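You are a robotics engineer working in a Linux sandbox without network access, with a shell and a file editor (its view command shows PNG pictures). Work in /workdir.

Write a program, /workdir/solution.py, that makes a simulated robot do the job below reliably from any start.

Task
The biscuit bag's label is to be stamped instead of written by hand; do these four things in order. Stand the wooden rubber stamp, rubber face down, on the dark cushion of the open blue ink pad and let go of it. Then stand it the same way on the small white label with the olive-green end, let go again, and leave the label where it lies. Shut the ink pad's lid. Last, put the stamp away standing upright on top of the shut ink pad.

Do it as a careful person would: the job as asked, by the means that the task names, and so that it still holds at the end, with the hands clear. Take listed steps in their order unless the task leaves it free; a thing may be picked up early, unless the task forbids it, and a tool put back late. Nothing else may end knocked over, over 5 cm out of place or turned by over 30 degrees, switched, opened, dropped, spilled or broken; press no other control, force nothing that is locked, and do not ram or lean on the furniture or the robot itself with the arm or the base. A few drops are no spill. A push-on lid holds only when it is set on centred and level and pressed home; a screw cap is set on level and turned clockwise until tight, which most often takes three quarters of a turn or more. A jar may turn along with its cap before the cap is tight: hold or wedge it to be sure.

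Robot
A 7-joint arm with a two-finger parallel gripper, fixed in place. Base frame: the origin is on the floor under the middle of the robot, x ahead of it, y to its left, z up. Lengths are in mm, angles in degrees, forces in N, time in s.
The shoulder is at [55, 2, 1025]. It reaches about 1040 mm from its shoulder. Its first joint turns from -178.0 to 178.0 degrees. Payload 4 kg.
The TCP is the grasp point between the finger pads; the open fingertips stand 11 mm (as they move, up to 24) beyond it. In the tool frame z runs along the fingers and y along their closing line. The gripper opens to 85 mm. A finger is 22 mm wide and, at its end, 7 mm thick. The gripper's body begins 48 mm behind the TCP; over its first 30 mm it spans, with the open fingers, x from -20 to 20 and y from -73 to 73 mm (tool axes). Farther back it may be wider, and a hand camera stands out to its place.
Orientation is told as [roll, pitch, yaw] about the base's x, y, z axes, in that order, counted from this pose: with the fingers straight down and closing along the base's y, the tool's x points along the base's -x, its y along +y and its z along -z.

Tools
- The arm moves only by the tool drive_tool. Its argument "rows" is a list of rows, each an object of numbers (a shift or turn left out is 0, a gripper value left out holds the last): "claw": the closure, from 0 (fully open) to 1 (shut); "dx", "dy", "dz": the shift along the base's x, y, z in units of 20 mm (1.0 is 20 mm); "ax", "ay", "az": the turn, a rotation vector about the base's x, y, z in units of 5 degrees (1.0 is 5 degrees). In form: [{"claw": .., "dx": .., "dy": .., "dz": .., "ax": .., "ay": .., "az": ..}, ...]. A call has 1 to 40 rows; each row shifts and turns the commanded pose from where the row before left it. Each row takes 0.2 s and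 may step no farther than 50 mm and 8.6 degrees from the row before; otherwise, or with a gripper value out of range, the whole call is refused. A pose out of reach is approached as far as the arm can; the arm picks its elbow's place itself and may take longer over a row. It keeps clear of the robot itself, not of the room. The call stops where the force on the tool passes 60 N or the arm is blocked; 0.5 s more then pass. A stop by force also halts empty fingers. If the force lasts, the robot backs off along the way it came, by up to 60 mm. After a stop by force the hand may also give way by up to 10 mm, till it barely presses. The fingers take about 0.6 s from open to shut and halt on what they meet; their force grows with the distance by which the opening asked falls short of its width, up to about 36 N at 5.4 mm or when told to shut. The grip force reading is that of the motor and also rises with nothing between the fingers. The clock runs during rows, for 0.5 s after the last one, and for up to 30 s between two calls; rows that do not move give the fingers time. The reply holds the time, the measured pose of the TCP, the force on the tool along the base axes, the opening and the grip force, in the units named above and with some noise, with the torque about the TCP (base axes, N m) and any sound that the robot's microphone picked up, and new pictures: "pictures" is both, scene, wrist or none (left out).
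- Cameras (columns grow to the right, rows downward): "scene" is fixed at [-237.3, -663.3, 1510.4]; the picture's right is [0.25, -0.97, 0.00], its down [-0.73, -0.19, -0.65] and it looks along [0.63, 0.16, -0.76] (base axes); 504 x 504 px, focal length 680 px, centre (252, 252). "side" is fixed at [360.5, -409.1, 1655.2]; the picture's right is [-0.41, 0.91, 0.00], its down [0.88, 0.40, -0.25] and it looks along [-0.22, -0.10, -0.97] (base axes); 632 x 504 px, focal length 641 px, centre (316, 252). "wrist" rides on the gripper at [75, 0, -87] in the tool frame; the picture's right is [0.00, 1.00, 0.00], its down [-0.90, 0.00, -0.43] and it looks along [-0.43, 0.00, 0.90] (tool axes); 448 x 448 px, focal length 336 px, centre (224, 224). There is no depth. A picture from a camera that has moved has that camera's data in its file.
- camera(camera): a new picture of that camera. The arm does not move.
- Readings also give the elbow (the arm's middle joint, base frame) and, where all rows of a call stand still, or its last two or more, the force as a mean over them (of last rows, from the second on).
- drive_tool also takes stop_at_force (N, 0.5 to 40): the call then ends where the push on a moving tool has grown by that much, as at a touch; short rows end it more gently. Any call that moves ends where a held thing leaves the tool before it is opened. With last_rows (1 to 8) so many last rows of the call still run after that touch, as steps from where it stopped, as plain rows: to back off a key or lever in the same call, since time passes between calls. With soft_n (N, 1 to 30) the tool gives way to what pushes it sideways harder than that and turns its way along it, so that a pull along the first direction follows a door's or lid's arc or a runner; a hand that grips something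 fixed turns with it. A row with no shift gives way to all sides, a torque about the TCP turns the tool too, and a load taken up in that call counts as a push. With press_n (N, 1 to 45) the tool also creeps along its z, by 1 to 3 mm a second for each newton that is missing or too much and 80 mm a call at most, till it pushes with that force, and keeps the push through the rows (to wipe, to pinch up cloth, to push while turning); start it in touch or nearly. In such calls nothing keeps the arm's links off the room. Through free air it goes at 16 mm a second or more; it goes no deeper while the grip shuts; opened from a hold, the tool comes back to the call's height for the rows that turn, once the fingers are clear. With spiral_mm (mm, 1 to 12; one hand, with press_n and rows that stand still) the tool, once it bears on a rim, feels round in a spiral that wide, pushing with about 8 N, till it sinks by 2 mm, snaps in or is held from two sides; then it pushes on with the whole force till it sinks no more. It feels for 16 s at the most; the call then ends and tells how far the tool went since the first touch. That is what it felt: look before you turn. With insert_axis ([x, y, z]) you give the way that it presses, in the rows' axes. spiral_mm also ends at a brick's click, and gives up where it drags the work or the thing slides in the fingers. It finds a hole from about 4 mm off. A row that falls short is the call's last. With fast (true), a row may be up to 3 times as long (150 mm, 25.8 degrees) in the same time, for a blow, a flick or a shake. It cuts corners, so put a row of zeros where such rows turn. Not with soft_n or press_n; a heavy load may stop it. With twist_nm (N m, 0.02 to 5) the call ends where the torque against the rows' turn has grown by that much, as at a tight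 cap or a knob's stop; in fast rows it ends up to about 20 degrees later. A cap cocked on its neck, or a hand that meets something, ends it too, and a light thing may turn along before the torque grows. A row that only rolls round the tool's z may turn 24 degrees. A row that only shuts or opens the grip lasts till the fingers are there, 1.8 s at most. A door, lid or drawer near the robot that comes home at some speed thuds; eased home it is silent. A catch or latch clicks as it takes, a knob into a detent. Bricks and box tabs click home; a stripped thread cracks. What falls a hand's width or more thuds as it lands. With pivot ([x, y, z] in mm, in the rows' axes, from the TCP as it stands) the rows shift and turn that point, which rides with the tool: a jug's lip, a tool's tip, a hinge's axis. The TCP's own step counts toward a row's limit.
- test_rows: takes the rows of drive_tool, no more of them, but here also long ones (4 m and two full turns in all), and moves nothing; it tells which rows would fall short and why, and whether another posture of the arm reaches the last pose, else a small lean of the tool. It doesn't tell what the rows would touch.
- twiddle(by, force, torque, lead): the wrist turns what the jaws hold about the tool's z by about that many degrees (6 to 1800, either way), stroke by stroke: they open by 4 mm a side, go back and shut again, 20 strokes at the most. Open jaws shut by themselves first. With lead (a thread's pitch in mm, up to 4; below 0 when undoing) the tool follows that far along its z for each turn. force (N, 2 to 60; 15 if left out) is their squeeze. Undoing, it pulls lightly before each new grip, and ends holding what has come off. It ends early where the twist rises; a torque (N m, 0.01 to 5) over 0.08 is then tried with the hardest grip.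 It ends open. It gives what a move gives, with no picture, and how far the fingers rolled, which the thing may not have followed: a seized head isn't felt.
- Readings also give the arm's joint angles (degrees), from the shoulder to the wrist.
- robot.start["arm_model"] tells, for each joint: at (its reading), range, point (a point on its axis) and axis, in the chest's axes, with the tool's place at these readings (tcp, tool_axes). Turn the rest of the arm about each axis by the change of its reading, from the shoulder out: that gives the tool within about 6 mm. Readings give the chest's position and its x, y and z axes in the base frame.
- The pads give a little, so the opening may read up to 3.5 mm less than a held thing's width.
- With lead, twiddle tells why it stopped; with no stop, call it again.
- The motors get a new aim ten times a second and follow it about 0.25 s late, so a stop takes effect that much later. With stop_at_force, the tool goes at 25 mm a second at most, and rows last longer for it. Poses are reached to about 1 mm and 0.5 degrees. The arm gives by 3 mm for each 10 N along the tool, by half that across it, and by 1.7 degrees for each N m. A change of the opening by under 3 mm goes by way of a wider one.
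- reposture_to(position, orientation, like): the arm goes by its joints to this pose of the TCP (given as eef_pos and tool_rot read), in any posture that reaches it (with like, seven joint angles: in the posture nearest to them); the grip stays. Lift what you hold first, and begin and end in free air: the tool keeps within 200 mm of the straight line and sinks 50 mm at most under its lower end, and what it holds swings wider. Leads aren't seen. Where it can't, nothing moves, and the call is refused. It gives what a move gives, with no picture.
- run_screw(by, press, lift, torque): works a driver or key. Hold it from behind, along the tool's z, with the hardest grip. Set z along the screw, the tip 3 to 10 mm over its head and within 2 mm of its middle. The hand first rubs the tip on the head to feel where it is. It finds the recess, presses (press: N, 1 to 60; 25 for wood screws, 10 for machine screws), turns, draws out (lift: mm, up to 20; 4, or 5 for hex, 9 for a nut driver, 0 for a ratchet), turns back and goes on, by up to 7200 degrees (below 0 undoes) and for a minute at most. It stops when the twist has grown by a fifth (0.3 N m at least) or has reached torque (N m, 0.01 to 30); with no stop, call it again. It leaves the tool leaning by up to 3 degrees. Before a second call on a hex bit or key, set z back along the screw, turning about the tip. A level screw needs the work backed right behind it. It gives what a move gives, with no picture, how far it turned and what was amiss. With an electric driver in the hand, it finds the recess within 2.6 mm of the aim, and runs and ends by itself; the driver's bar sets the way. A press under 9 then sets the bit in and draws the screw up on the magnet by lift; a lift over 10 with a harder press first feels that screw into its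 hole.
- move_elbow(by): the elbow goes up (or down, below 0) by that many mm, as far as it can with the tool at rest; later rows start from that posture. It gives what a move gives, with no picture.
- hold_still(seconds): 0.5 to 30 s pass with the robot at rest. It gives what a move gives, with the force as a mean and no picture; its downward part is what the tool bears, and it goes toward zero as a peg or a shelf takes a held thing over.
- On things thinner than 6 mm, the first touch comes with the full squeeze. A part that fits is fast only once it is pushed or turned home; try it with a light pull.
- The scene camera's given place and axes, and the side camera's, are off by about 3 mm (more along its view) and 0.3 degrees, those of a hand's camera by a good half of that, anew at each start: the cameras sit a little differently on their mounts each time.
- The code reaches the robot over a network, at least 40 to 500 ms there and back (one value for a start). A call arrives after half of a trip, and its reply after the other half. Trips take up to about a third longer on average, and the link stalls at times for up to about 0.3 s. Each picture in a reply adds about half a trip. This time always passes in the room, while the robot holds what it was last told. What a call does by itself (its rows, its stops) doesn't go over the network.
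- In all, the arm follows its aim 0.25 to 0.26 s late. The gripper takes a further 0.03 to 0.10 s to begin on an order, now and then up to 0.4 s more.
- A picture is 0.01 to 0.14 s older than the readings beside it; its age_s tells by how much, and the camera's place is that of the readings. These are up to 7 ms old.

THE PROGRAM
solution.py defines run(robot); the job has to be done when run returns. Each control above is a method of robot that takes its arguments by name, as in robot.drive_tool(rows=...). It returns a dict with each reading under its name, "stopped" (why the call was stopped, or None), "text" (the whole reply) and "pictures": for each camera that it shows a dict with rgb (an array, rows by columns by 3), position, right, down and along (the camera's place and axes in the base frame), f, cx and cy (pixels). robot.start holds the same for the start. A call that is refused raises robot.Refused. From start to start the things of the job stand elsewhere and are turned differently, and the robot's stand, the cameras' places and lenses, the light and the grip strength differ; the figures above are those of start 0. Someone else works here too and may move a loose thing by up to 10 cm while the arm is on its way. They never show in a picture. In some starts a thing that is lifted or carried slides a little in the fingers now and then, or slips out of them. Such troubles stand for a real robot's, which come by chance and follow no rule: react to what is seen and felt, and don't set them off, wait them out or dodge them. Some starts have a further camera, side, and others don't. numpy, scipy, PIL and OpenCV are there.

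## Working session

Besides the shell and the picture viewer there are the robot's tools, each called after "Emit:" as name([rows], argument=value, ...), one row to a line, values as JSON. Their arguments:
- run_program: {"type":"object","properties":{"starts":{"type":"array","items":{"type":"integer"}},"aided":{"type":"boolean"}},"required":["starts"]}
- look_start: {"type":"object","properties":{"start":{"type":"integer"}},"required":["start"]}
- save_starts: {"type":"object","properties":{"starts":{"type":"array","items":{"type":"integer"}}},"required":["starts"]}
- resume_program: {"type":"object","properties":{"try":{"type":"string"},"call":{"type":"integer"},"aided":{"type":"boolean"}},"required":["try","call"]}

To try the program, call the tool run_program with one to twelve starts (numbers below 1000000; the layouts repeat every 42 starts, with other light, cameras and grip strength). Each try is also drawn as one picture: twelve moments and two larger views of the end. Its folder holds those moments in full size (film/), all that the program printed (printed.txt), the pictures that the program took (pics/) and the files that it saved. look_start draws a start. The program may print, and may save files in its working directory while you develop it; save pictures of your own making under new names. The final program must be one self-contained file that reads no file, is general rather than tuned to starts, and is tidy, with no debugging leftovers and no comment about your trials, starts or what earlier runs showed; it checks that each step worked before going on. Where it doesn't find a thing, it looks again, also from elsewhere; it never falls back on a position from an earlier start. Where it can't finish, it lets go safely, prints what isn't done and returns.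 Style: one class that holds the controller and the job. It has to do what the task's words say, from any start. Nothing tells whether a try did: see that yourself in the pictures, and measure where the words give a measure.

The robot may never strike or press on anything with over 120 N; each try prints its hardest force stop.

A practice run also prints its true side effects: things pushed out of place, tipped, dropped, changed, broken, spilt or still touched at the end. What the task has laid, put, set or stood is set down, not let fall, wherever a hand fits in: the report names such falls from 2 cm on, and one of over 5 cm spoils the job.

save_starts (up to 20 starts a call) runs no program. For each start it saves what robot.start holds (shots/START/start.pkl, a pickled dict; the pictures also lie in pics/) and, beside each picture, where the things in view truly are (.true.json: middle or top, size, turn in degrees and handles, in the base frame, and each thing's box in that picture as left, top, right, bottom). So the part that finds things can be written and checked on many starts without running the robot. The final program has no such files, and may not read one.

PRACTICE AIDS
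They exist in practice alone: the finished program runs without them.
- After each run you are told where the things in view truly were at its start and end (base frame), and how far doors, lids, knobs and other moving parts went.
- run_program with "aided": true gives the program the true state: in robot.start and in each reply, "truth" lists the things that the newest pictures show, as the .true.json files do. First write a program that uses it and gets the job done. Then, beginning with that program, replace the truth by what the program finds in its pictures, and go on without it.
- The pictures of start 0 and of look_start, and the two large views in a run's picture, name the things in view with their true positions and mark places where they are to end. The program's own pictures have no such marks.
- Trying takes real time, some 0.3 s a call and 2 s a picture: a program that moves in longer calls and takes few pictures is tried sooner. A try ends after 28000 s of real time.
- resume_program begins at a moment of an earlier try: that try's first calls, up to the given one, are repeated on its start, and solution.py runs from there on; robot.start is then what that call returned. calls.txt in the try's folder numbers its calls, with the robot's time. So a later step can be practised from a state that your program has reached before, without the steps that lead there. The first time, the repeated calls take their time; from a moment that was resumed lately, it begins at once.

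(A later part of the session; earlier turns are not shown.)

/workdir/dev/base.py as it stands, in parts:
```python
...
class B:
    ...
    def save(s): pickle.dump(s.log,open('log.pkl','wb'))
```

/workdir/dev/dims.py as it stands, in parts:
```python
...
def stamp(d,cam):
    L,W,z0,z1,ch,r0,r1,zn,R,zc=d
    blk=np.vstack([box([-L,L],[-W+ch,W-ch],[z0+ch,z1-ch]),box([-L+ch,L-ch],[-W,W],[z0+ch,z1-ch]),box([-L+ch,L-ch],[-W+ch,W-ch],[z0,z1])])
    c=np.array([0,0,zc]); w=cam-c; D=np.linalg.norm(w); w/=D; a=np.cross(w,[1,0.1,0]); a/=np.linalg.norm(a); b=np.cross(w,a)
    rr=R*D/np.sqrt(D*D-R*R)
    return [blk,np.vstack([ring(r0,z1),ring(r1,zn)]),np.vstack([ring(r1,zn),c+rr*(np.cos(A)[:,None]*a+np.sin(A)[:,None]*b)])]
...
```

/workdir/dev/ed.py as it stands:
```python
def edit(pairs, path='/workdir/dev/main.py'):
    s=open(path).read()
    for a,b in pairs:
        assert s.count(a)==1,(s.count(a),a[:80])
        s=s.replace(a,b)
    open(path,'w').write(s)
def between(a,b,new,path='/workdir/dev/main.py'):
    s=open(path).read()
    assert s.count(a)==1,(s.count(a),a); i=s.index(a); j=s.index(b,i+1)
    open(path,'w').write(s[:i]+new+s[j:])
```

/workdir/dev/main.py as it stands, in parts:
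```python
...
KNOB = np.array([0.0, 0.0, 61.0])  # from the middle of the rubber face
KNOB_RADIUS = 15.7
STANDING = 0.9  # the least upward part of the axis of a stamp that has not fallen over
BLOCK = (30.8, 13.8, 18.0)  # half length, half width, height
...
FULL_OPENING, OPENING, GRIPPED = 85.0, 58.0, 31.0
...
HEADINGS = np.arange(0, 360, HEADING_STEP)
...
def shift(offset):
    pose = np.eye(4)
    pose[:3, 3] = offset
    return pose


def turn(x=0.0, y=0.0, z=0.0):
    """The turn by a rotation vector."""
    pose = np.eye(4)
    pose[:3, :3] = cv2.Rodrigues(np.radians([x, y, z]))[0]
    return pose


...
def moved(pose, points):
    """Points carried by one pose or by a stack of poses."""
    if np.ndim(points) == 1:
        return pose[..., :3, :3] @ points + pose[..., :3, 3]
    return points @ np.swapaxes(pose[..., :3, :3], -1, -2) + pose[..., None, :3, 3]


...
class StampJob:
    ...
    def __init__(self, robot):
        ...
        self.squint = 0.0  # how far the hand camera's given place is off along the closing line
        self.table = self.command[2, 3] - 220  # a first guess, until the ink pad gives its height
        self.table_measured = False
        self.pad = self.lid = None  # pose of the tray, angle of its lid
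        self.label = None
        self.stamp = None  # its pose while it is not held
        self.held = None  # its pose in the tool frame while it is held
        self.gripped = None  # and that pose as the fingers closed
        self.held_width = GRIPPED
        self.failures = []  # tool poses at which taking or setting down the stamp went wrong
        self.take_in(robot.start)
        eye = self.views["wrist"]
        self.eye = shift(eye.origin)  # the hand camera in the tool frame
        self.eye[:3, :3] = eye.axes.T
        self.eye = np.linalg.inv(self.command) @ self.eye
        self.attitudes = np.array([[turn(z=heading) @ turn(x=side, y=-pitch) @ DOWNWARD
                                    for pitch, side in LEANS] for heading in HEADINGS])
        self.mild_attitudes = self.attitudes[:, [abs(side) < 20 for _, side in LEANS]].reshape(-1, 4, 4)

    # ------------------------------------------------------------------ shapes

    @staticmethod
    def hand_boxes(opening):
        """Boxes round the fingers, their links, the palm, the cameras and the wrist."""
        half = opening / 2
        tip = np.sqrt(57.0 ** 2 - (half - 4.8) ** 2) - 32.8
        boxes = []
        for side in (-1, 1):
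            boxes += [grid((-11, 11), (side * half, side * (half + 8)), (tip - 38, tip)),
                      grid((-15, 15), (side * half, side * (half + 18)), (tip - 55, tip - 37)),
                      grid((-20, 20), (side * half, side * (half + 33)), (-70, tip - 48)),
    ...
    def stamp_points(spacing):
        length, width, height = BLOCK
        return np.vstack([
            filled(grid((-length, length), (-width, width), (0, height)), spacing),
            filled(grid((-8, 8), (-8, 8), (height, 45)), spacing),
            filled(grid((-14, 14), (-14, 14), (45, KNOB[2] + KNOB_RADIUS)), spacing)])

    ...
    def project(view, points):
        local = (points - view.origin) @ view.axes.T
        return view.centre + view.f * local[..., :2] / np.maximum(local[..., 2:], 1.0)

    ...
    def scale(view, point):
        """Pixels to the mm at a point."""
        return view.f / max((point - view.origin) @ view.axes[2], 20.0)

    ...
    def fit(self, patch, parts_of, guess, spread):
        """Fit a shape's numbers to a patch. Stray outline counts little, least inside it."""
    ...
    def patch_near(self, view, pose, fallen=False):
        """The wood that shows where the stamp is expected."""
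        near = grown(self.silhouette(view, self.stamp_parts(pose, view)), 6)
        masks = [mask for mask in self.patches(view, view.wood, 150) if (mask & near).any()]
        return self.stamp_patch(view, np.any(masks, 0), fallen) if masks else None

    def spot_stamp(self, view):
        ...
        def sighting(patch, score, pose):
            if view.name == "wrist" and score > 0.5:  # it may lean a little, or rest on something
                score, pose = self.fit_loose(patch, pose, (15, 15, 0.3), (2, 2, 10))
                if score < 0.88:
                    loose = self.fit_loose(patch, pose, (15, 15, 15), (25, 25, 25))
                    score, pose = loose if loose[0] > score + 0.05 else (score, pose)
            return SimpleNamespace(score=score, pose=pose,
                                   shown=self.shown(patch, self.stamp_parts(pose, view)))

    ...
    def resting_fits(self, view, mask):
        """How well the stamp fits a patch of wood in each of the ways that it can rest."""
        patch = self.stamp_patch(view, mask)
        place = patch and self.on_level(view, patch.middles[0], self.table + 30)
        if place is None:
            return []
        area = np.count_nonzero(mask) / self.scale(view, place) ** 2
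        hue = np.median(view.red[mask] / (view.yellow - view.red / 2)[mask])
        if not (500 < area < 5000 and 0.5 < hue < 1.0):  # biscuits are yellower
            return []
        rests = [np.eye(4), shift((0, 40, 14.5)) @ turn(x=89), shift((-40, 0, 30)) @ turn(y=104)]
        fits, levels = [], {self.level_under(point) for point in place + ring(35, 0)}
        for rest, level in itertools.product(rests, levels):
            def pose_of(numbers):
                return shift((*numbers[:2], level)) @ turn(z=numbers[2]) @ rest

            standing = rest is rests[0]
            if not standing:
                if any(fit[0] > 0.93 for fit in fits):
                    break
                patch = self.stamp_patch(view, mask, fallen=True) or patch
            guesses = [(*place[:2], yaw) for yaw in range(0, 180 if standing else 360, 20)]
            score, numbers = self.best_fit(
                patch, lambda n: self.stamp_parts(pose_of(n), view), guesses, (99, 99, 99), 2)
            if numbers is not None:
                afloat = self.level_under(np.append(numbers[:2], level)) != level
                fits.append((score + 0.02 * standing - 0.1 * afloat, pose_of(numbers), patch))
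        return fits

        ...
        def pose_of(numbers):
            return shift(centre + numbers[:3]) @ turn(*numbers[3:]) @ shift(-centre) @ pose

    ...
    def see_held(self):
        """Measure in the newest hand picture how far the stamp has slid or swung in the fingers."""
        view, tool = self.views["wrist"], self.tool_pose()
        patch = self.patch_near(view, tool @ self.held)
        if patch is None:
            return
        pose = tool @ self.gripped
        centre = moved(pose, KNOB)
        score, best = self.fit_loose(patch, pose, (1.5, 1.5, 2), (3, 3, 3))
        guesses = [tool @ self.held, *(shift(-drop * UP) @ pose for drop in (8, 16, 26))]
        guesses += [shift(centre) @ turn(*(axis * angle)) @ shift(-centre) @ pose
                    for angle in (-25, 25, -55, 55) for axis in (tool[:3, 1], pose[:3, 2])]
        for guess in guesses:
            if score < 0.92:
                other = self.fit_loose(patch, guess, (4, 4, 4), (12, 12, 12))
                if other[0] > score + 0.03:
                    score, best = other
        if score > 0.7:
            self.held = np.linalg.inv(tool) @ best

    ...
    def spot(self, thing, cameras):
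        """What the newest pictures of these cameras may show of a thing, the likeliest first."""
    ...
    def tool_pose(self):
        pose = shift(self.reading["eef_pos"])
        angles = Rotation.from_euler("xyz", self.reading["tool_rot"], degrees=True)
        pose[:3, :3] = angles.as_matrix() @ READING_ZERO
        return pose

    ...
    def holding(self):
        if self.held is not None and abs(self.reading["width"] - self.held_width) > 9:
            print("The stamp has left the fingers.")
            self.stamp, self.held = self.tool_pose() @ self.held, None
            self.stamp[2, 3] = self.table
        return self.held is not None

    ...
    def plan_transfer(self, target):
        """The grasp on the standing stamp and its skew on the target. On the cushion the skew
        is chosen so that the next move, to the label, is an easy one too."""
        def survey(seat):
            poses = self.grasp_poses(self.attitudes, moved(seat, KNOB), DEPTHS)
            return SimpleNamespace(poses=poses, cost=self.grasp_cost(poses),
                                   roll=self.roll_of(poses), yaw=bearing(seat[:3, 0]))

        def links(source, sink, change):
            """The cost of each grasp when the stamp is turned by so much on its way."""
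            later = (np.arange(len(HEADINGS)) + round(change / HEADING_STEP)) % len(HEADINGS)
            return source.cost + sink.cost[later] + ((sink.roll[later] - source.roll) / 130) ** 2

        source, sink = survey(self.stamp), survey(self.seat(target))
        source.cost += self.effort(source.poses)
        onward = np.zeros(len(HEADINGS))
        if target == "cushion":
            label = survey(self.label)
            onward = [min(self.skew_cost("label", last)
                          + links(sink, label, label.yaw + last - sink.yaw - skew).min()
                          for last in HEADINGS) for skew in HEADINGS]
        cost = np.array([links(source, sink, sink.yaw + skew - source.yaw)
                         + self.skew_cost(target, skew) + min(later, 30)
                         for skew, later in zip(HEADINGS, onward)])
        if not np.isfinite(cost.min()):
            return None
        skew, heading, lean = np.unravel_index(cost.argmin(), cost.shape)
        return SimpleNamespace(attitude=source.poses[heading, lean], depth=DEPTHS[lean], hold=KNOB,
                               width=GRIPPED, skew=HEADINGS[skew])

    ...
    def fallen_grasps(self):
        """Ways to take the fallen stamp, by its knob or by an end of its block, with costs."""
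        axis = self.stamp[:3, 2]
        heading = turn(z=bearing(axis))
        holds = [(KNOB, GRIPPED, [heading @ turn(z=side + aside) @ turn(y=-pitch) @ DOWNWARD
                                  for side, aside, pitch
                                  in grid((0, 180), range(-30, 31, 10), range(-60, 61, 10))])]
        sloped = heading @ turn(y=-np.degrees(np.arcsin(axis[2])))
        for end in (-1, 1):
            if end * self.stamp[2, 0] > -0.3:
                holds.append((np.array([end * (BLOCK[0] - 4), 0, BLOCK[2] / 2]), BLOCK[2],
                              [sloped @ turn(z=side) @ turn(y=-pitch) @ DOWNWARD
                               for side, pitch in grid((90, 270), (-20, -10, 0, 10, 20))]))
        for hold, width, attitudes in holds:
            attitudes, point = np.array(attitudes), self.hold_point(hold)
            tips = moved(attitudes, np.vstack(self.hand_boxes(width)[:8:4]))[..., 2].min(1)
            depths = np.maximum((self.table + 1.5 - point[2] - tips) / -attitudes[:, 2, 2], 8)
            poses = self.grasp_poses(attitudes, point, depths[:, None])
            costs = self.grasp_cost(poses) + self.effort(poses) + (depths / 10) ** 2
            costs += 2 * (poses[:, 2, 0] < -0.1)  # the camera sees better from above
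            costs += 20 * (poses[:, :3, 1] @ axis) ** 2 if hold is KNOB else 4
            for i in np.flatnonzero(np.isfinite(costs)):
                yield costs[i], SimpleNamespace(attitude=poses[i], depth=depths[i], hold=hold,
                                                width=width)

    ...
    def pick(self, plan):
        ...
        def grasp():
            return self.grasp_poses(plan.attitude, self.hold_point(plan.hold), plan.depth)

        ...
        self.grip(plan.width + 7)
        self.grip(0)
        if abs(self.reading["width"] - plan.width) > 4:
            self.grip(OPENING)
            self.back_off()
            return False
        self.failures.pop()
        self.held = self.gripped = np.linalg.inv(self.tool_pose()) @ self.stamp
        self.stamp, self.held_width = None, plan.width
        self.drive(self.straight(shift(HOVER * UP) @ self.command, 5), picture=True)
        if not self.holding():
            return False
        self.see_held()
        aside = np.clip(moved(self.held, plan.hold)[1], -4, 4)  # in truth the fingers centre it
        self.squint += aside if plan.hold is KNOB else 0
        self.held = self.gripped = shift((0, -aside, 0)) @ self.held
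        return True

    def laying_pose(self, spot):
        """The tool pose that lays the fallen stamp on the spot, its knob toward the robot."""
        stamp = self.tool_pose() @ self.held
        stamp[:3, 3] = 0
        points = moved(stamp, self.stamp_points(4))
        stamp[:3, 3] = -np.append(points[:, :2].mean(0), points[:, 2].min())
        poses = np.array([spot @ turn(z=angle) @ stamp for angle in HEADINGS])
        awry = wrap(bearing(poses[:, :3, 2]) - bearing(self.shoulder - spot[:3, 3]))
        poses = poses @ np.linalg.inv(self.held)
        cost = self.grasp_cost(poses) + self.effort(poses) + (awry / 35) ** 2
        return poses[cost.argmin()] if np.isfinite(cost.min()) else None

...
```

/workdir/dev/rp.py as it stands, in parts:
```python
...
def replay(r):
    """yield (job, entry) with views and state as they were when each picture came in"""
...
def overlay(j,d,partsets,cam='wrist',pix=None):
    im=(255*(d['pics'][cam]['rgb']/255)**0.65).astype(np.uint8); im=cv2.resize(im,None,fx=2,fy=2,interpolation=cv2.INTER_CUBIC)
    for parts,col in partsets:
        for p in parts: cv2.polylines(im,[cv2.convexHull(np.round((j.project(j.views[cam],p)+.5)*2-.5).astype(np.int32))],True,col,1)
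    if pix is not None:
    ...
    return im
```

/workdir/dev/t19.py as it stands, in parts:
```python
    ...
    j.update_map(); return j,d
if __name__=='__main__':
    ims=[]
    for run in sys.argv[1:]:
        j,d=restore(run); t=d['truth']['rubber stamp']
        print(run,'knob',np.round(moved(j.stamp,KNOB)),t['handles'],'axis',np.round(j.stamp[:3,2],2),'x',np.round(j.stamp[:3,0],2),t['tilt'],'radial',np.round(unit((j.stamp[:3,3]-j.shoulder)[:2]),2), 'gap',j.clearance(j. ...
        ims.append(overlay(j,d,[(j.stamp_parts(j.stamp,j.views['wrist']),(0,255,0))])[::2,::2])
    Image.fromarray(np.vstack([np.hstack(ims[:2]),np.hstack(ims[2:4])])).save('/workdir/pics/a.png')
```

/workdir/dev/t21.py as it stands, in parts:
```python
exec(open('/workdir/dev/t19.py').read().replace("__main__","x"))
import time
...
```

```bash
cd /workdir/dev; python - <<'EOF'
from ed import *
edit([
('''    @staticmethod
    def stamp_parts(pose, view):''','''    def grounded(self, pose):
        """The stamp turned as in the pose, centred over the origin and touching level zero."""
        pose = shift(-pose[:3, 3]) @ pose
        points = moved(pose, self.stamp_points(16))
        return shift(-np.append(points[:, :2].mean(0), points[:, 2].min())) @ pose

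    @staticmethod
    def stamp_parts(pose, view):'''),
('''        stamp = self.tool_pose() @ self.held
        stamp[:3, 3] = 0
        points = moved(stamp, self.stamp_points(4))
        stamp[:3, 3] = -np.append(points[:, :2].mean(0), points[:, 2].min())
''','''        stamp = self.grounded(self.tool_pose() @ self.held)
'''),
('''        rests = [np.eye(4), shift((0, 40, 14.5)) @ turn(x=89), shift((-40, 0, 30)) @ turn(y=104)]
''','''        rests = [self.grounded(turn(x, y)) for x, y in RESTS]
'''),
('''STANDING = 0.9''','''RESTS = ((0, 0), (89, 0), (0, 107), (45, 0), (0, 50))  # upright, on a side, on an end, leaning
STANDING = 0.9'''),
('''            standing = rest is rests[0]
            if not standing:
                if any(fit[0] > 0.93 for fit in fits):
                    break
''','''            standing, leaning = rest[2, 2] > STANDING, 0.5 < rest[2, 2] < STANDING
            if not standing:
                if any(fit[0] > (0.88 if leaning else 0.93) for fit in fits):
                    break
'''),
('''                fits.append((score + 0.02 * standing - 0.1 * afloat, pose_of(numbers), patch))
''','''                score += 0.02 * standing - 0.03 * leaning - 0.1 * afloat
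                fits.append((score, pose_of(numbers), patch))
'''),
('''                    score, pose = loose if loose[0] > score + 0.05 else (score, pose)
''','''                    height = moved(loose[1], self.stamp_points(16))[:, 2].min() - self.table
                    if loose[0] > score + 0.05 and -8 < height < 24:
                        score, pose = loose
'''),
('''        patch = self.patch_near(view, tool @ self.held)
''','''        patch = self.patch_near(view, tool @ self.held, self.grasp.fallen)
'''),
('''                if other[0] > score + 0.03:
''','''                if other[0] > max(score + 0.03, 0.85):
'''),
('''        self.held_width = GRIPPED
''','''        self.grasp = None  # the plan by which it was taken
'''),
('self.stamp, self.held_width = None, plan.width','self.stamp, self.grasp = None, plan'),
('self.held_width) > 9','self.grasp.width) > 9'),
('width=GRIPPED, skew=HEADINGS[skew])','width=GRIPPED, fallen=False, skew=HEADINGS[skew])'),
('''                                                width=width)''','''                                                width=width, fallen=True)'''),
('self.squint += aside if plan.hold is KNOB else 0','self.squint += 0 if plan.fallen else aside'),
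])
EOF
cd /workdir; cat > dev/t20.py <<'EOF'
exec(open('/workdir/dev/t19.py').read().replace("__main__","x"))
ims=[]; n=0
for run in sys.argv[1:]:
  prev=None
  for j,d,take in replay(run):
    t=d['truth'].get('rubber stamp')
    if t and 'rubber stamp' in d['fresh'] and t['tilt']>20 and 'wrist' in d['pics']:
        take(); v=j.views['wrist']; c=np.array(t['centre']); px=j.project(v,c)
        if np.linalg.norm(c-v.origin)>400 or px.min()<50 or px.max()>398 or v.robot[int(px[1]),int(px[0])]: continue
        if j.held is not None:
            j.grasp=SimpleNamespace(fallen=True); j.held=j.gripped; j.see_held(); f=SimpleNamespace(pose=j.tool_pose()@j.held,score=9,shown=1)
        else:
            if j.stamp is not None and np.linalg.norm(moved(j.stamp,KNOB)-t['handles'][0])>8: j.stamp=None
            r=j.spot('stamp',['wrist']); f=r[0] if r else None
        n+=1
        if f is not None:
            e=np.linalg.norm(moved(f.pose,KNOB)-t['handles'][0]); tl=np.degrees(np.arccos(f.pose[2,2]))
        if f is None or e>8 or abs(tl-t['tilt'])>10 or f.score<0.82:
            print(run[5:8],run[-3:],d['n'],t['tilt'],'none' if f is None else f"{f.score:.2f} {f.shown:.2f} e{e:.0f} t{tl-t['tilt']:.0f}",end=' | ')
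            p=f and j.patch_near(v,f.pose,True); im=overlay(j,d,[(j.stamp_parts(f.pose,v),(0,255,0))] if f else [],pix=p.pixels if p else None)
            if p: im[cv2.resize((~p.clear).astype(np.uint8),None,fx=2,fy=2)>0,1]//=2
            x,y=(px*2).astype(int); h=int(130*j.scale(v,c)); ims.append(cv2.resize(cv2.copyMakeBorder(im,600,600,600,600,0)[y+600-h:y+600+h,x+600-h:x+600+h],(200,200),interpolation=cv2.INTER_AREA))
print('\n',len(ims),'bad of',n)
if ims:
    ims=ims[:24]; ims+=[0*ims[0]]*(-len(ims)%6)
    Image.fromarray(np.vstack([np.hstack(ims[i:i+6]) for i in range(0,len(ims),6)])).save('/workdir/pics/a.png')
EOF
time python dev/t20.py runs/028_start85{2,7} runs/026_start85{2,4,5,6,7,8,9}
```

```text
028 852 27 89 none | 028 852 37 89 9.00 1.00 e10 t11 | 028 857 14 108 none | 028 857 17 108 none | 028 857 40 108 none | 028 857 47 108 none | 028 857 54 108 none | 028 857 61 108 0.76 1.00 e1 t-1 | 028 857 64 108 0.76 1.00 e48 t-107 | 028 857 91 108 0.81 0.35 e2 t-1 | 028 857 94 108 0.81 0.86 e47 t-0 | 028 857 99 108 0.96 0.73 e96 t-56 | 028 857 103 108 none | 026 854 11 89 none | 026 855 11 92 0.90 1.00 e4 t17 | 026 855 14 92 0.80 0.99 e50 t18 | 026 855 18 92 0.91 1.00 e21 t11 | 026 855 19 92 0.89 1.00 e5 t11 | 026 855 20 92 none | 026 855 21 92 none | 026 857 17 89 none | 026 857 26 89 0.79 0.94 e51 t15 | 026 857 36 89 none | 026 857 37 89 none | 026 858 52 108 none | 026 858 55 108 none | 026 858 62 108 none | 
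 27 bad of 102
real	1m48.079s
user	1m48.071s
sys	0m0.792s
```

View /workdir/pics/a.png

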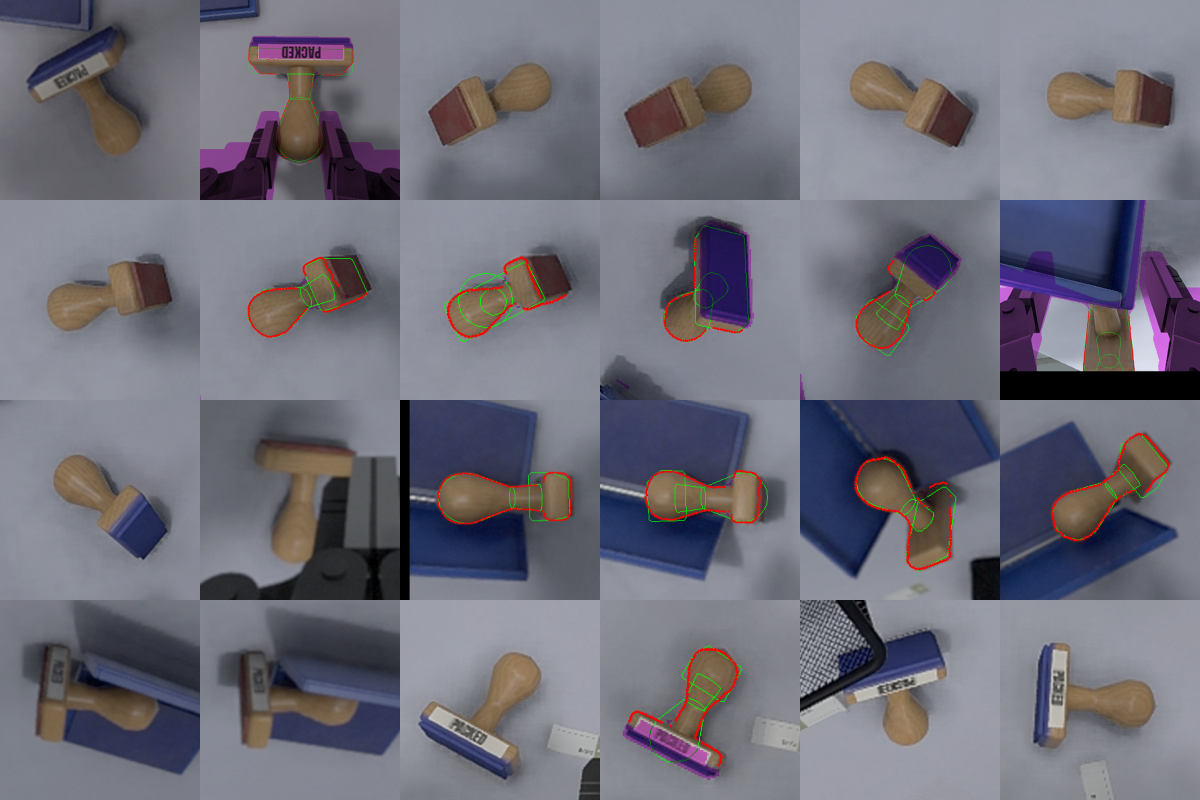

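```bash
cd /workdir; ls; ls dev; wc -l dev/main.py; sed -n 1,420p dev/main.py
```

```text
__pycache__
dev
pics
runs
shots
solution.py
start0
a.png
b.png
base.py
brief.py
build.sh
c.png
crops.py
dims.py
e1.py
ed.py
ev.py
hand.py
handm.py
harness.py
inject.py
lg.sh
main.py
main_v10.py
main_v15.py
main_v22.py
mapview.py
mkres.py
mont.py
o1.txt
o2.txt
ov.py
rp.py
sheet.png
sheet.py
stats.py
summ.py
t1.py
t10.py
t11.py
t12.py
t13.py
t14.py
t15.py
t16.py
t17.py
t18.py
t19.py
t2.py
t20.py
t21.py
t3.py
t4.py
t5.py
t6.py
t7.py
t8.py
t9.py
x1.py
xp.py
1463 dev/main.py
"""Ink the rubber stamp, stand it on the label, shut the ink pad and put the stamp away on it.

Things are found by fitting their known shapes to colour outlines in the pictures. The same
pictures carve out the free space over the table, through which the moves are planned.
Poses are 4 x 4 matrices in the base frame; lengths are in mm and angles in degrees.
"""
import itertools
from types import SimpleNamespace

import cv2
import numpy as np
from scipy import ndimage, sparse
from scipy.optimize import least_squares, minimize
from scipy.sparse.csgraph import dijkstra
from scipy.spatial.transform import Rotation

UP = np.array([0.0, 0.0, 1.0])
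DOWNWARD = np.diag([1.0, -1.0, -1.0, 1.0])  # fingers down, hand camera toward +x
READING_ZERO = np.diag([-1.0, 1.0, -1.0])  # tool axes at which tool_rot reads zero

KNOB = np.array([0.0, 0.0, 61.0])  # from the middle of the rubber face
KNOB_RADIUS = 15.7
RESTS = ((0, 0), (89, 0), (0, 107), (45, 0), (0, 50))  # upright, on a side, on an end, leaning
STANDING = 0.9  # the least upward part of the axis of a stamp that has not fallen over
BLOCK = (30.8, 13.8, 18.0)  # half length, half width, height
PAD = (55.0, 35.0, 8.0)  # half length, half width, height of the tray
CUSHION = (50.0, 30.0, 14.0)
HINGE = np.array([0.0, 36.3, 8.0])
LID_LENGTH, LID_THICKNESS = 71.3, 7.5
LABEL = (23.0, 9.3)  # half length, half width
OLIVE_END = -9.5  # the label is olive up to here along its length

FULL_OPENING, OPENING, GRIPPED = 85.0, 58.0, 31.0
STAND_OFF = 60.0  # the hand comes and goes this far along its fingers
HOVER = 24.0  # the stamp is carried this far above what it leaves and arrives on
CELL, MAP_HEIGHT = 5.0, 150.0
LEANS = list(itertools.product((-30, -15, 0, 12, 24, 33, 41, 48), (-24, -12, 0, 12, 24)))
DEPTHS = np.array([[7.0 if abs(side) > 20 else 1.0] for _, side in LEANS])  # to spare the neck
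HEADING_STEP = 10
HEADINGS = np.arange(0, 360, HEADING_STEP)
NUDGE = 160.0  # a thing that someone has moved lies within this of where it was seen
ATTEMPTS = 8


def score_of(entry):
    return entry[0]


def wrap(angle, period=360.0):
    return (angle + period / 2) % period - period / 2


def unit(vector):
    return vector / (np.linalg.norm(vector, axis=-1, keepdims=True) + 1e-9)


def bearing(vector):
    return np.degrees(np.arctan2(vector[..., 1], vector[..., 0]))


def shift(offset):
    pose = np.eye(4)
    pose[:3, 3] = offset
    return pose


def turn(x=0.0, y=0.0, z=0.0):
    """The turn by a rotation vector."""
    pose = np.eye(4)
    pose[:3, :3] = cv2.Rodrigues(np.radians([x, y, z]))[0]
    return pose


def turn_between(start, end):
    return Rotation.from_matrix(end[:3, :3] @ start[:3, :3].T).as_rotvec(degrees=True)


def moved(pose, points):
    """Points carried by one pose or by a stack of poses."""
    if np.ndim(points) == 1:
        return pose[..., :3, :3] @ points + pose[..., :3, 3]
    return points @ np.swapaxes(pose[..., :3, :3], -1, -2) + pose[..., None, :3, 3]


def grid(*axes):
    return np.array(list(itertools.product(*axes)), float)


def filled(corners, spacing):
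    """Points on the faces of the box that spans the corners."""
    low, high = corners.min(0), corners.max(0)
    points = grid(*(np.linspace(a, b, int(np.ceil((b - a) / spacing)) + 1)
                    for a, b in zip(low, high)))
    return points[((points == low) | (points == high)).any(1)]


def ring(radius, height):
    angles = np.radians(np.arange(0, 360, 15))
    return np.c_[radius * np.cos(angles), radius * np.sin(angles), np.full(len(angles), height)]


def disc(radius):
    return cv2.getStructuringElement(cv2.MORPH_ELLIPSE, (2 * int(round(radius)) + 1,) * 2)


def grown(mask, radius):
    return cv2.dilate(mask.astype(np.uint8), disc(radius)) > 0


class StampJob:
    """The controller and the job. A step that cannot be done raises RuntimeError."""

    def __init__(self, robot):
        self.robot = robot
        self.reading = robot.start
        self.command = self.tool_pose()
        model = robot.start["arm_model"]
        joints = np.array(model["point"])
        self.shoulder = joints[1] + robot.start["chest position"]
        self.upper_arm = np.linalg.norm(joints[3] - joints[1])
        self.forearm = np.linalg.norm(joints[5] - joints[3])
        self.hand_length = np.linalg.norm(np.array(model["tcp"]) - joints[5])
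        self.views = {}  # the newest view of each camera
        self.uncarved = []  # views not yet entered in the map
        self.map = None
        self.squint = 0.0  # how far the hand camera's given place is off along the closing line
        self.table = self.command[2, 3] - 220  # a first guess, until the ink pad gives its height
        self.table_measured = False
        self.pad = self.lid = None  # pose of the tray, angle of its lid
        self.label = None
        self.stamp = None  # its pose while it is not held
        self.held = None  # its pose in the tool frame while it is held
        self.gripped = None  # and that pose as the fingers closed
        self.grasp = None  # the plan by which it was taken
        self.failures = []  # tool poses at which taking or setting down the stamp went wrong
        self.take_in(robot.start)
        eye = self.views["wrist"]
        self.eye = shift(eye.origin)  # the hand camera in the tool frame
        self.eye[:3, :3] = eye.axes.T
        self.eye = np.linalg.inv(self.command) @ self.eye
        self.attitudes = np.array([[turn(z=heading) @ turn(x=side, y=-pitch) @ DOWNWARD
                                    for pitch, side in LEANS] for heading in HEADINGS])
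        self.mild_attitudes = self.attitudes[:, [abs(side) < 20 for _, side in LEANS]].reshape(-1, 4, 4)

    # ------------------------------------------------------------------ shapes

    @staticmethod
    def hand_boxes(opening):
        """Boxes round the fingers, their links, the palm, the cameras and the wrist."""
        half = opening / 2
        tip = np.sqrt(57.0 ** 2 - (half - 4.8) ** 2) - 32.8
        boxes = []
        for side in (-1, 1):
            boxes += [grid((-11, 11), (side * half, side * (half + 8)), (tip - 38, tip)),
                      grid((-15, 15), (side * half, side * (half + 18)), (tip - 55, tip - 37)),
                      grid((-20, 20), (side * half, side * (half + 33)), (-70, tip - 48)),
                      grid((-20, 20), (side * 6, side * max(half + 33, 58)), (-100, -62))]
        return boxes + [grid((-38, 38), (-42, 42), (-140, -78)),
                        grid((-60, -38), (-20, 20), (-120, -80)),
                        grid((62, 108), (-17, 17), (-122, -80)),
                        grid((38, 90), (-47, 47), (-170, -130)),
                        grid((-45, 45), (-45, 45), (-230, -140))]

    def hand_points(self, opening, spacing=16.0):
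        return np.vstack([filled(box, spacing) for box in self.hand_boxes(opening)])

    @staticmethod
    def stamp_points(spacing):
        length, width, height = BLOCK
        return np.vstack([
            filled(grid((-length, length), (-width, width), (0, height)), spacing),
            filled(grid((-8, 8), (-8, 8), (height, 45)), spacing),
            filled(grid((-14, 14), (-14, 14), (45, KNOB[2] + KNOB_RADIUS)), spacing)])

    def grounded(self, pose):
        """The stamp turned as in the pose, centred over the origin and touching level zero."""
        pose = shift(-pose[:3, 3]) @ pose
        points = moved(pose, self.stamp_points(16))
        return shift(-np.append(points[:, :2].mean(0), points[:, 2].min())) @ pose

    @staticmethod
    def stamp_parts(pose, view):
        """The convex parts that make up the stamp's wooden outline in this view."""
        length, width, top = BLOCK
        bottom, edge = 3.5, 1.5
        ends, sides = (edge - length, length - edge), (edge - width, width - edge)
        block = np.vstack([grid((-length, length), sides, (bottom + edge, top - edge)),
                           grid(ends, (-width, width), (bottom + edge, top - edge)),
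                           grid(ends, sides, (bottom, top))])
        waist = ring(6.6, 34.5)
        centre = moved(pose, KNOB)
        sight = view.origin - centre
        across = unit(np.cross(sight, view.axes[0]))
        radius = KNOB_RADIUS / np.sqrt(1 - min(KNOB_RADIUS ** 2 / (sight @ sight), 0.5))
        rim = centre + ring(radius, 0)[:, :2] @ [across, np.cross(unit(sight), across)]
        return [moved(pose, block), moved(pose, np.vstack([ring(8.5, top), waist])),
                np.vstack([moved(pose, waist), rim])]

    @staticmethod
    def pad_boxes(pose, lid):
        """The tray, the cushion and the lid, each as a pose and a box."""
        tray, cushion = (grid((-x, x), (-y, y), (0, z)) for x, y, z in (PAD, CUSHION))
        cover = grid((-PAD[0], PAD[0]), (-LID_LENGTH, PAD[1] - HINGE[1]), (0, LID_THICKNESS))
        return [(pose, tray), (pose, cushion), (pose @ shift(HINGE) @ turn(x=-lid), cover)]

    def pad_parts(self, pose, lid):
        return [moved(place, box) for place, box in self.pad_boxes(pose, lid)]

    # ---------------------------------------------------------------- pictures

    def take_in(self, reply):
        if "eef_pos" in reply:
            self.reading = reply
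        for name, picture in (reply.get("pictures") or {}).items():
            self.views[name] = self.make_view(name, picture)
            self.uncarved.append(self.views[name])

    def make_view(self, name, picture):
        """A picture as colour measures that depend little on the light, with its camera."""
        rgb = cv2.GaussianBlur(picture["rgb"].astype(np.float32), (0, 0), 0.7) + 5
        value = rgb.mean(2)
        bright = value >= np.median(value)
        red, blue = (np.log(rgb[..., channel] / rgb[..., 1]) for channel in (0, 2))
        red, blue = red - np.median(red[bright]), blue - np.median(blue[bright])
        view = SimpleNamespace(
            name=name, shape=value.shape, origin=np.array(picture["position"], float),
            axes=np.array([picture["right"], picture["down"], picture["along"]], float),
            f=picture["f"], centre=np.array([picture["cx"], picture["cy"]]) - 0.5,
            value=value / np.percentile(value, 75), red=red, yellow=red / 2 - blue,
            hue=red / 2 + blue,
            wood=np.minimum(np.minimum(red - blue, 4 * red), -2.4 * blue - 1.2 * red + 0.2) - 0.3,
            blue=np.minimum(blue - red, 1.5 * blue) - 0.22)
        if name == "wrist":
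            view.origin -= self.squint * self.tool_pose()[:3, 1]
        view.warmth = rgb[..., 1] * (np.exp(red) - np.exp(blue))  # mixes evenly across an edge
        view.robot = self.robot_mask(view)
        view.cushion = (view.blue > 0) & (-red < 0.27 * blue)
        view.dark = (view.value < 0.3) & (view.blue < 0) & (view.wood < 0)
        return view

    def robot_mask(self, view):
        """Where the robot's own body stands in the view."""
        tool = self.tool_pose()
        parts = [moved(tool, box) for box in self.hand_boxes(max(self.reading["width"], 0.0))]
        if view.name == "wrist":
            return grown(self.silhouette(view, parts[:9]), 5)
        joints = [self.shoulder - 280 * UP, self.shoulder, np.array(self.reading["elbow"]),
                  moved(tool, -self.hand_length * UP), moved(tool, -170 * UP)]
        ball = 68 * unit(grid(*[(-1, 0, 1)] * 3))
        parts += [np.vstack([a + ball, b + ball]) for a, b in zip(joints, joints[1:])]
        return grown(self.silhouette(view, parts), 4)

    @staticmethod
    def project(view, points):
        local = (points - view.origin) @ view.axes.T
        return view.centre + view.f * local[..., :2] / np.maximum(local[..., 2:], 1.0)

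    @staticmethod
    def sight_line(view, pixel):
        """The way through a pixel, scaled to a unit step in depth."""
        return np.append((pixel - view.centre) / view.f, 1.0) @ view.axes

    def on_level(self, view, pixel, height):
        """Where the pixel's line of sight meets a level, if that is near the robot."""
        way = self.sight_line(view, pixel)
        if way[2] > -0.1 or view.origin[2] < height + 20:
            return None
        point = view.origin + way * (height - view.origin[2]) / way[2]
        return point if np.linalg.norm(point - self.shoulder) < 1200 else None

    @staticmethod
    def scale(view, point):
        """Pixels to the mm at a point."""
        return view.f / max((point - view.origin) @ view.axes[2], 20.0)

    def silhouette(self, view, parts):
        mask = np.zeros(view.shape, np.uint8)
        for part in parts:
            corners = np.clip(self.project(view, part), -8000, 8000)
            cv2.fillConvexPoly(mask, cv2.convexHull(np.round(corners).astype(np.int32)), 1)
        return mask > 0

    def distance_outside(self, view, parts, pixels):
        """How far pixels lie outside the outline of the convex parts."""
        distances = []
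        for part in parts:
            corners = self.project(view, part)
            hull = corners[cv2.convexHull(corners.astype(np.float32), returnPoints=False)[:, 0]]
            normals = unit(np.diff(hull, axis=0, append=hull[:1]))[:, ::-1] * [1, -1]
            distances.append((pixels @ normals.T - (normals * hull).sum(1)).max(1))
        return np.min(distances, 0)

    @staticmethod
    def patches(view, measure, least):
        """The patches of a colour as masks, the largest first."""
        mask = (measure > 0) & ~(view.robot & (view.value < 0.12))
        mask = cv2.morphologyEx(mask.astype(np.uint8), cv2.MORPH_OPEN, np.ones((2, 2))) > 0
        labels, count = ndimage.label(grown(mask, 4 if view.name == "wrist" else 1))
        sizes = np.bincount(labels[mask], minlength=count + 1)
        return [(labels == i) & (measure > 0) for i in np.argsort(-sizes)[:6] if sizes[i] >= least]

    @staticmethod
    def trace(view, measure, contrast, mask, covered):
        """A patch with the free, sharp stretches of its outline, or None if too little shows.
        The outline is drawn to where the contrast falls most steeply."""
        field = np.where(grown(mask, 1), measure, -0.2).astype(np.float32)
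        fine = cv2.resize(field, None, fx=3, fy=3, interpolation=cv2.INTER_LINEAR) > 0
        fine = cv2.morphologyEx(fine.astype(np.uint8), cv2.MORPH_CLOSE, disc(4))
        contours, _ = cv2.findContours(fine, cv2.RETR_EXTERNAL, cv2.CHAIN_APPROX_NONE)
        if not contours:
            return None
        pixels = (np.vstack(contours)[:, 0] - 1) / 3
        along = np.vstack([np.roll(line, 6, 0) - np.roll(line, -6, 0) for line in contours])[:, 0]
        outward, reach = unit(along[:, ::-1] * [1, -1]), np.arange(-3.5, 3.6, 0.5)
        across = pixels + reach[:, None, None] * outward
        profile = ndimage.map_coordinates(contrast, across.T[::-1], order=1, mode="nearest")
        fall = np.maximum(-np.gradient(profile, axis=1), 0.01)
        pixels = pixels + np.average(0 * fall + reach, 1, fall ** 3)[:, None] * outward
        unsure = grown(covered, 2)
        unsure[:2] = unsure[-2:] = unsure[:, :2] = unsure[:, -2:] = True
        free = ~ndimage.map_coordinates(unsure, pixels.T[::-1], order=0, mode="nearest")
        pixels = pixels[free & (fall.max(1) > 0.3 * np.percentile(fall.max(1), 75))]
        if len(pixels) < 45:
            return None
        solid = cv2.drawContours(np.zeros_like(fine), contours, -1, 1, cv2.FILLED)[1::3, 1::3] > 0
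        core = solid & (measure >= 0.5 * np.percentile(measure[mask], 70))  # not a tinted shadow
        return SimpleNamespace(view=view, mask=solid, core=core, clear=~covered, cushion=None,
                               pixels=pixels[::max(2, len(pixels) // 250)],
                               middles=[np.argwhere(part).mean(0)[::-1] for part in (core, solid)])

    def overlap(self, patch, parts):
        """From 0 to 1, how well a shape and a patch agree where nothing covers them."""
        shape = self.silhouette(patch.view, parts) & patch.clear
        core = patch.core & patch.clear
        agreed = np.count_nonzero(shape & patch.mask)
        if patch.cushion is not None:
            _, cushion, lid = parts
            expected = self.silhouette(patch.view, [cushion[1::2]])
            if (patch.view.origin - lid[0]) @ (lid[1] - lid[0]) > 0:  # the lid's outside shows
                expected &= ~self.silhouette(patch.view, [lid])
            agreed -= 0.4 * np.count_nonzero(expected & ~patch.cushion & core)
            agreed -= 0.1 * np.count_nonzero(~expected & patch.cushion & core)
        return agreed / max(np.count_nonzero(shape | core), 1)

    def shown(self, patch, parts):
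        """The share of a shape that lies in the picture with nothing in front of it."""
        points = np.vstack([(part[:, None] + part[None]).reshape(-1, 3)[::5] / 2 for part in parts])
        column, row = np.round(self.project(patch.view, points)).T
        return ndimage.map_coordinates(patch.clear.astype(np.uint8), [row, column], order=0).mean()

    def fit(self, patch, parts_of, guess, spread):
        """Fit a shape's numbers to a patch. Stray outline counts little, least inside it."""
        guess, spread = np.array(guess, float), np.array(spread, float)

        def misfit(numbers, give):
            outside = self.distance_outside(patch.view, parts_of(numbers), patch.pixels) / give
            inward = -np.sqrt(np.log1p(outside ** 2))
            outward = 1.5 * np.sqrt(np.log1p(outside ** 2 / 2.25))
            return np.r_[give * np.where(outside < 0, inward, outward),
                         3 * (numbers - guess) / spread]

        numbers = guess
        for give in (6.0, 1.0):
            numbers = numbers + least_squares(
                lambda step: misfit(numbers + step - 10, give), np.full(len(guess), 10.0),
                diff_step=1e-3, max_nfev=15, ftol=1e-3).x - 10
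        return self.overlap(patch, parts_of(numbers)), numbers

    def best_fit(self, patch, parts_of, guesses, spread, keep):
        """Centre each guess, whose first two numbers are x and y, and fit the likeliest ones."""
        def centred(guess, middle):
            parts = parts_of(guess)
            shape = self.silhouette(patch.view, parts) & patch.clear
            moments = cv2.moments(shape.astype(np.uint8))
            own = np.array([moments["m10"], moments["m01"]]) / max(moments["m00"], 1)
            level = np.vstack(parts)[:, 2].mean()
            start, end = (self.on_level(patch.view, pixel, level) for pixel in (own, middle))
            if not shape.any() or start is None or end is None:
                return 0.0, guess
            guess = np.r_[guess[:2] + (end - start)[:2], guess[2:]]
            return self.overlap(patch, parts_of(guess)), guess

        middles = patch.middles[:1 if np.linalg.norm(np.subtract(*patch.middles)) < 3 else 2]
        ranked = sorted((max((centred(np.array(guess, float), middle) for middle in middles),
                             key=score_of) for guess in guesses), key=score_of, reverse=True)
        fits = [self.fit(patch, parts_of, guess, spread)
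                for score, guess in ranked[:keep] if score > 0.35]
        best = max(fits, key=score_of, default=(0.0, None))
        if 0.65 < best[0] < 0.94:
            best = max(best, self.fit(patch, parts_of, best[1], spread), key=score_of)
        return best

    # ---------------------------------------------------------- finding things

    def pad_cover(self, view):
        """What may hide the pad's outline: the robot, the stamp and dark things."""
        cover = view.robot | grown(view.wood > 0, 3)
        stamp = self.stamp if self.held is None else self.tool_pose() @ self.held
        if stamp is not None:
            cover |= grown(self.silhouette(view, self.stamp_parts(stamp, view)), 5)
        solid = cv2.morphologyEx(view.dark.astype(np.uint8), cv2.MORPH_OPEN, disc(4))
        return cover | (solid > 0)

    def spot_pad(self, view):
        """Each ink pad that the view may show. Where it still lies as known, only that one."""
        def parts_of(numbers):
            x, y, z, yaw, lid = numbers
            return self.pad_parts(shift((x, y, z)) @ turn(z=yaw), max(lid, -2))

        def patch_of(mask):
            patch = self.trace(view, view.blue, -view.warmth, mask, cover)
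            if patch is not None:
                patch.cushion = view.cushion
            return patch

        def sighting(patch, score, numbers):
            return SimpleNamespace(score=score, shown=self.shown(patch, parts_of(numbers)),
                                   pose=shift(numbers[:3]) @ turn(z=numbers[3]),
                                   lid=max(numbers[4], 0.0))
```

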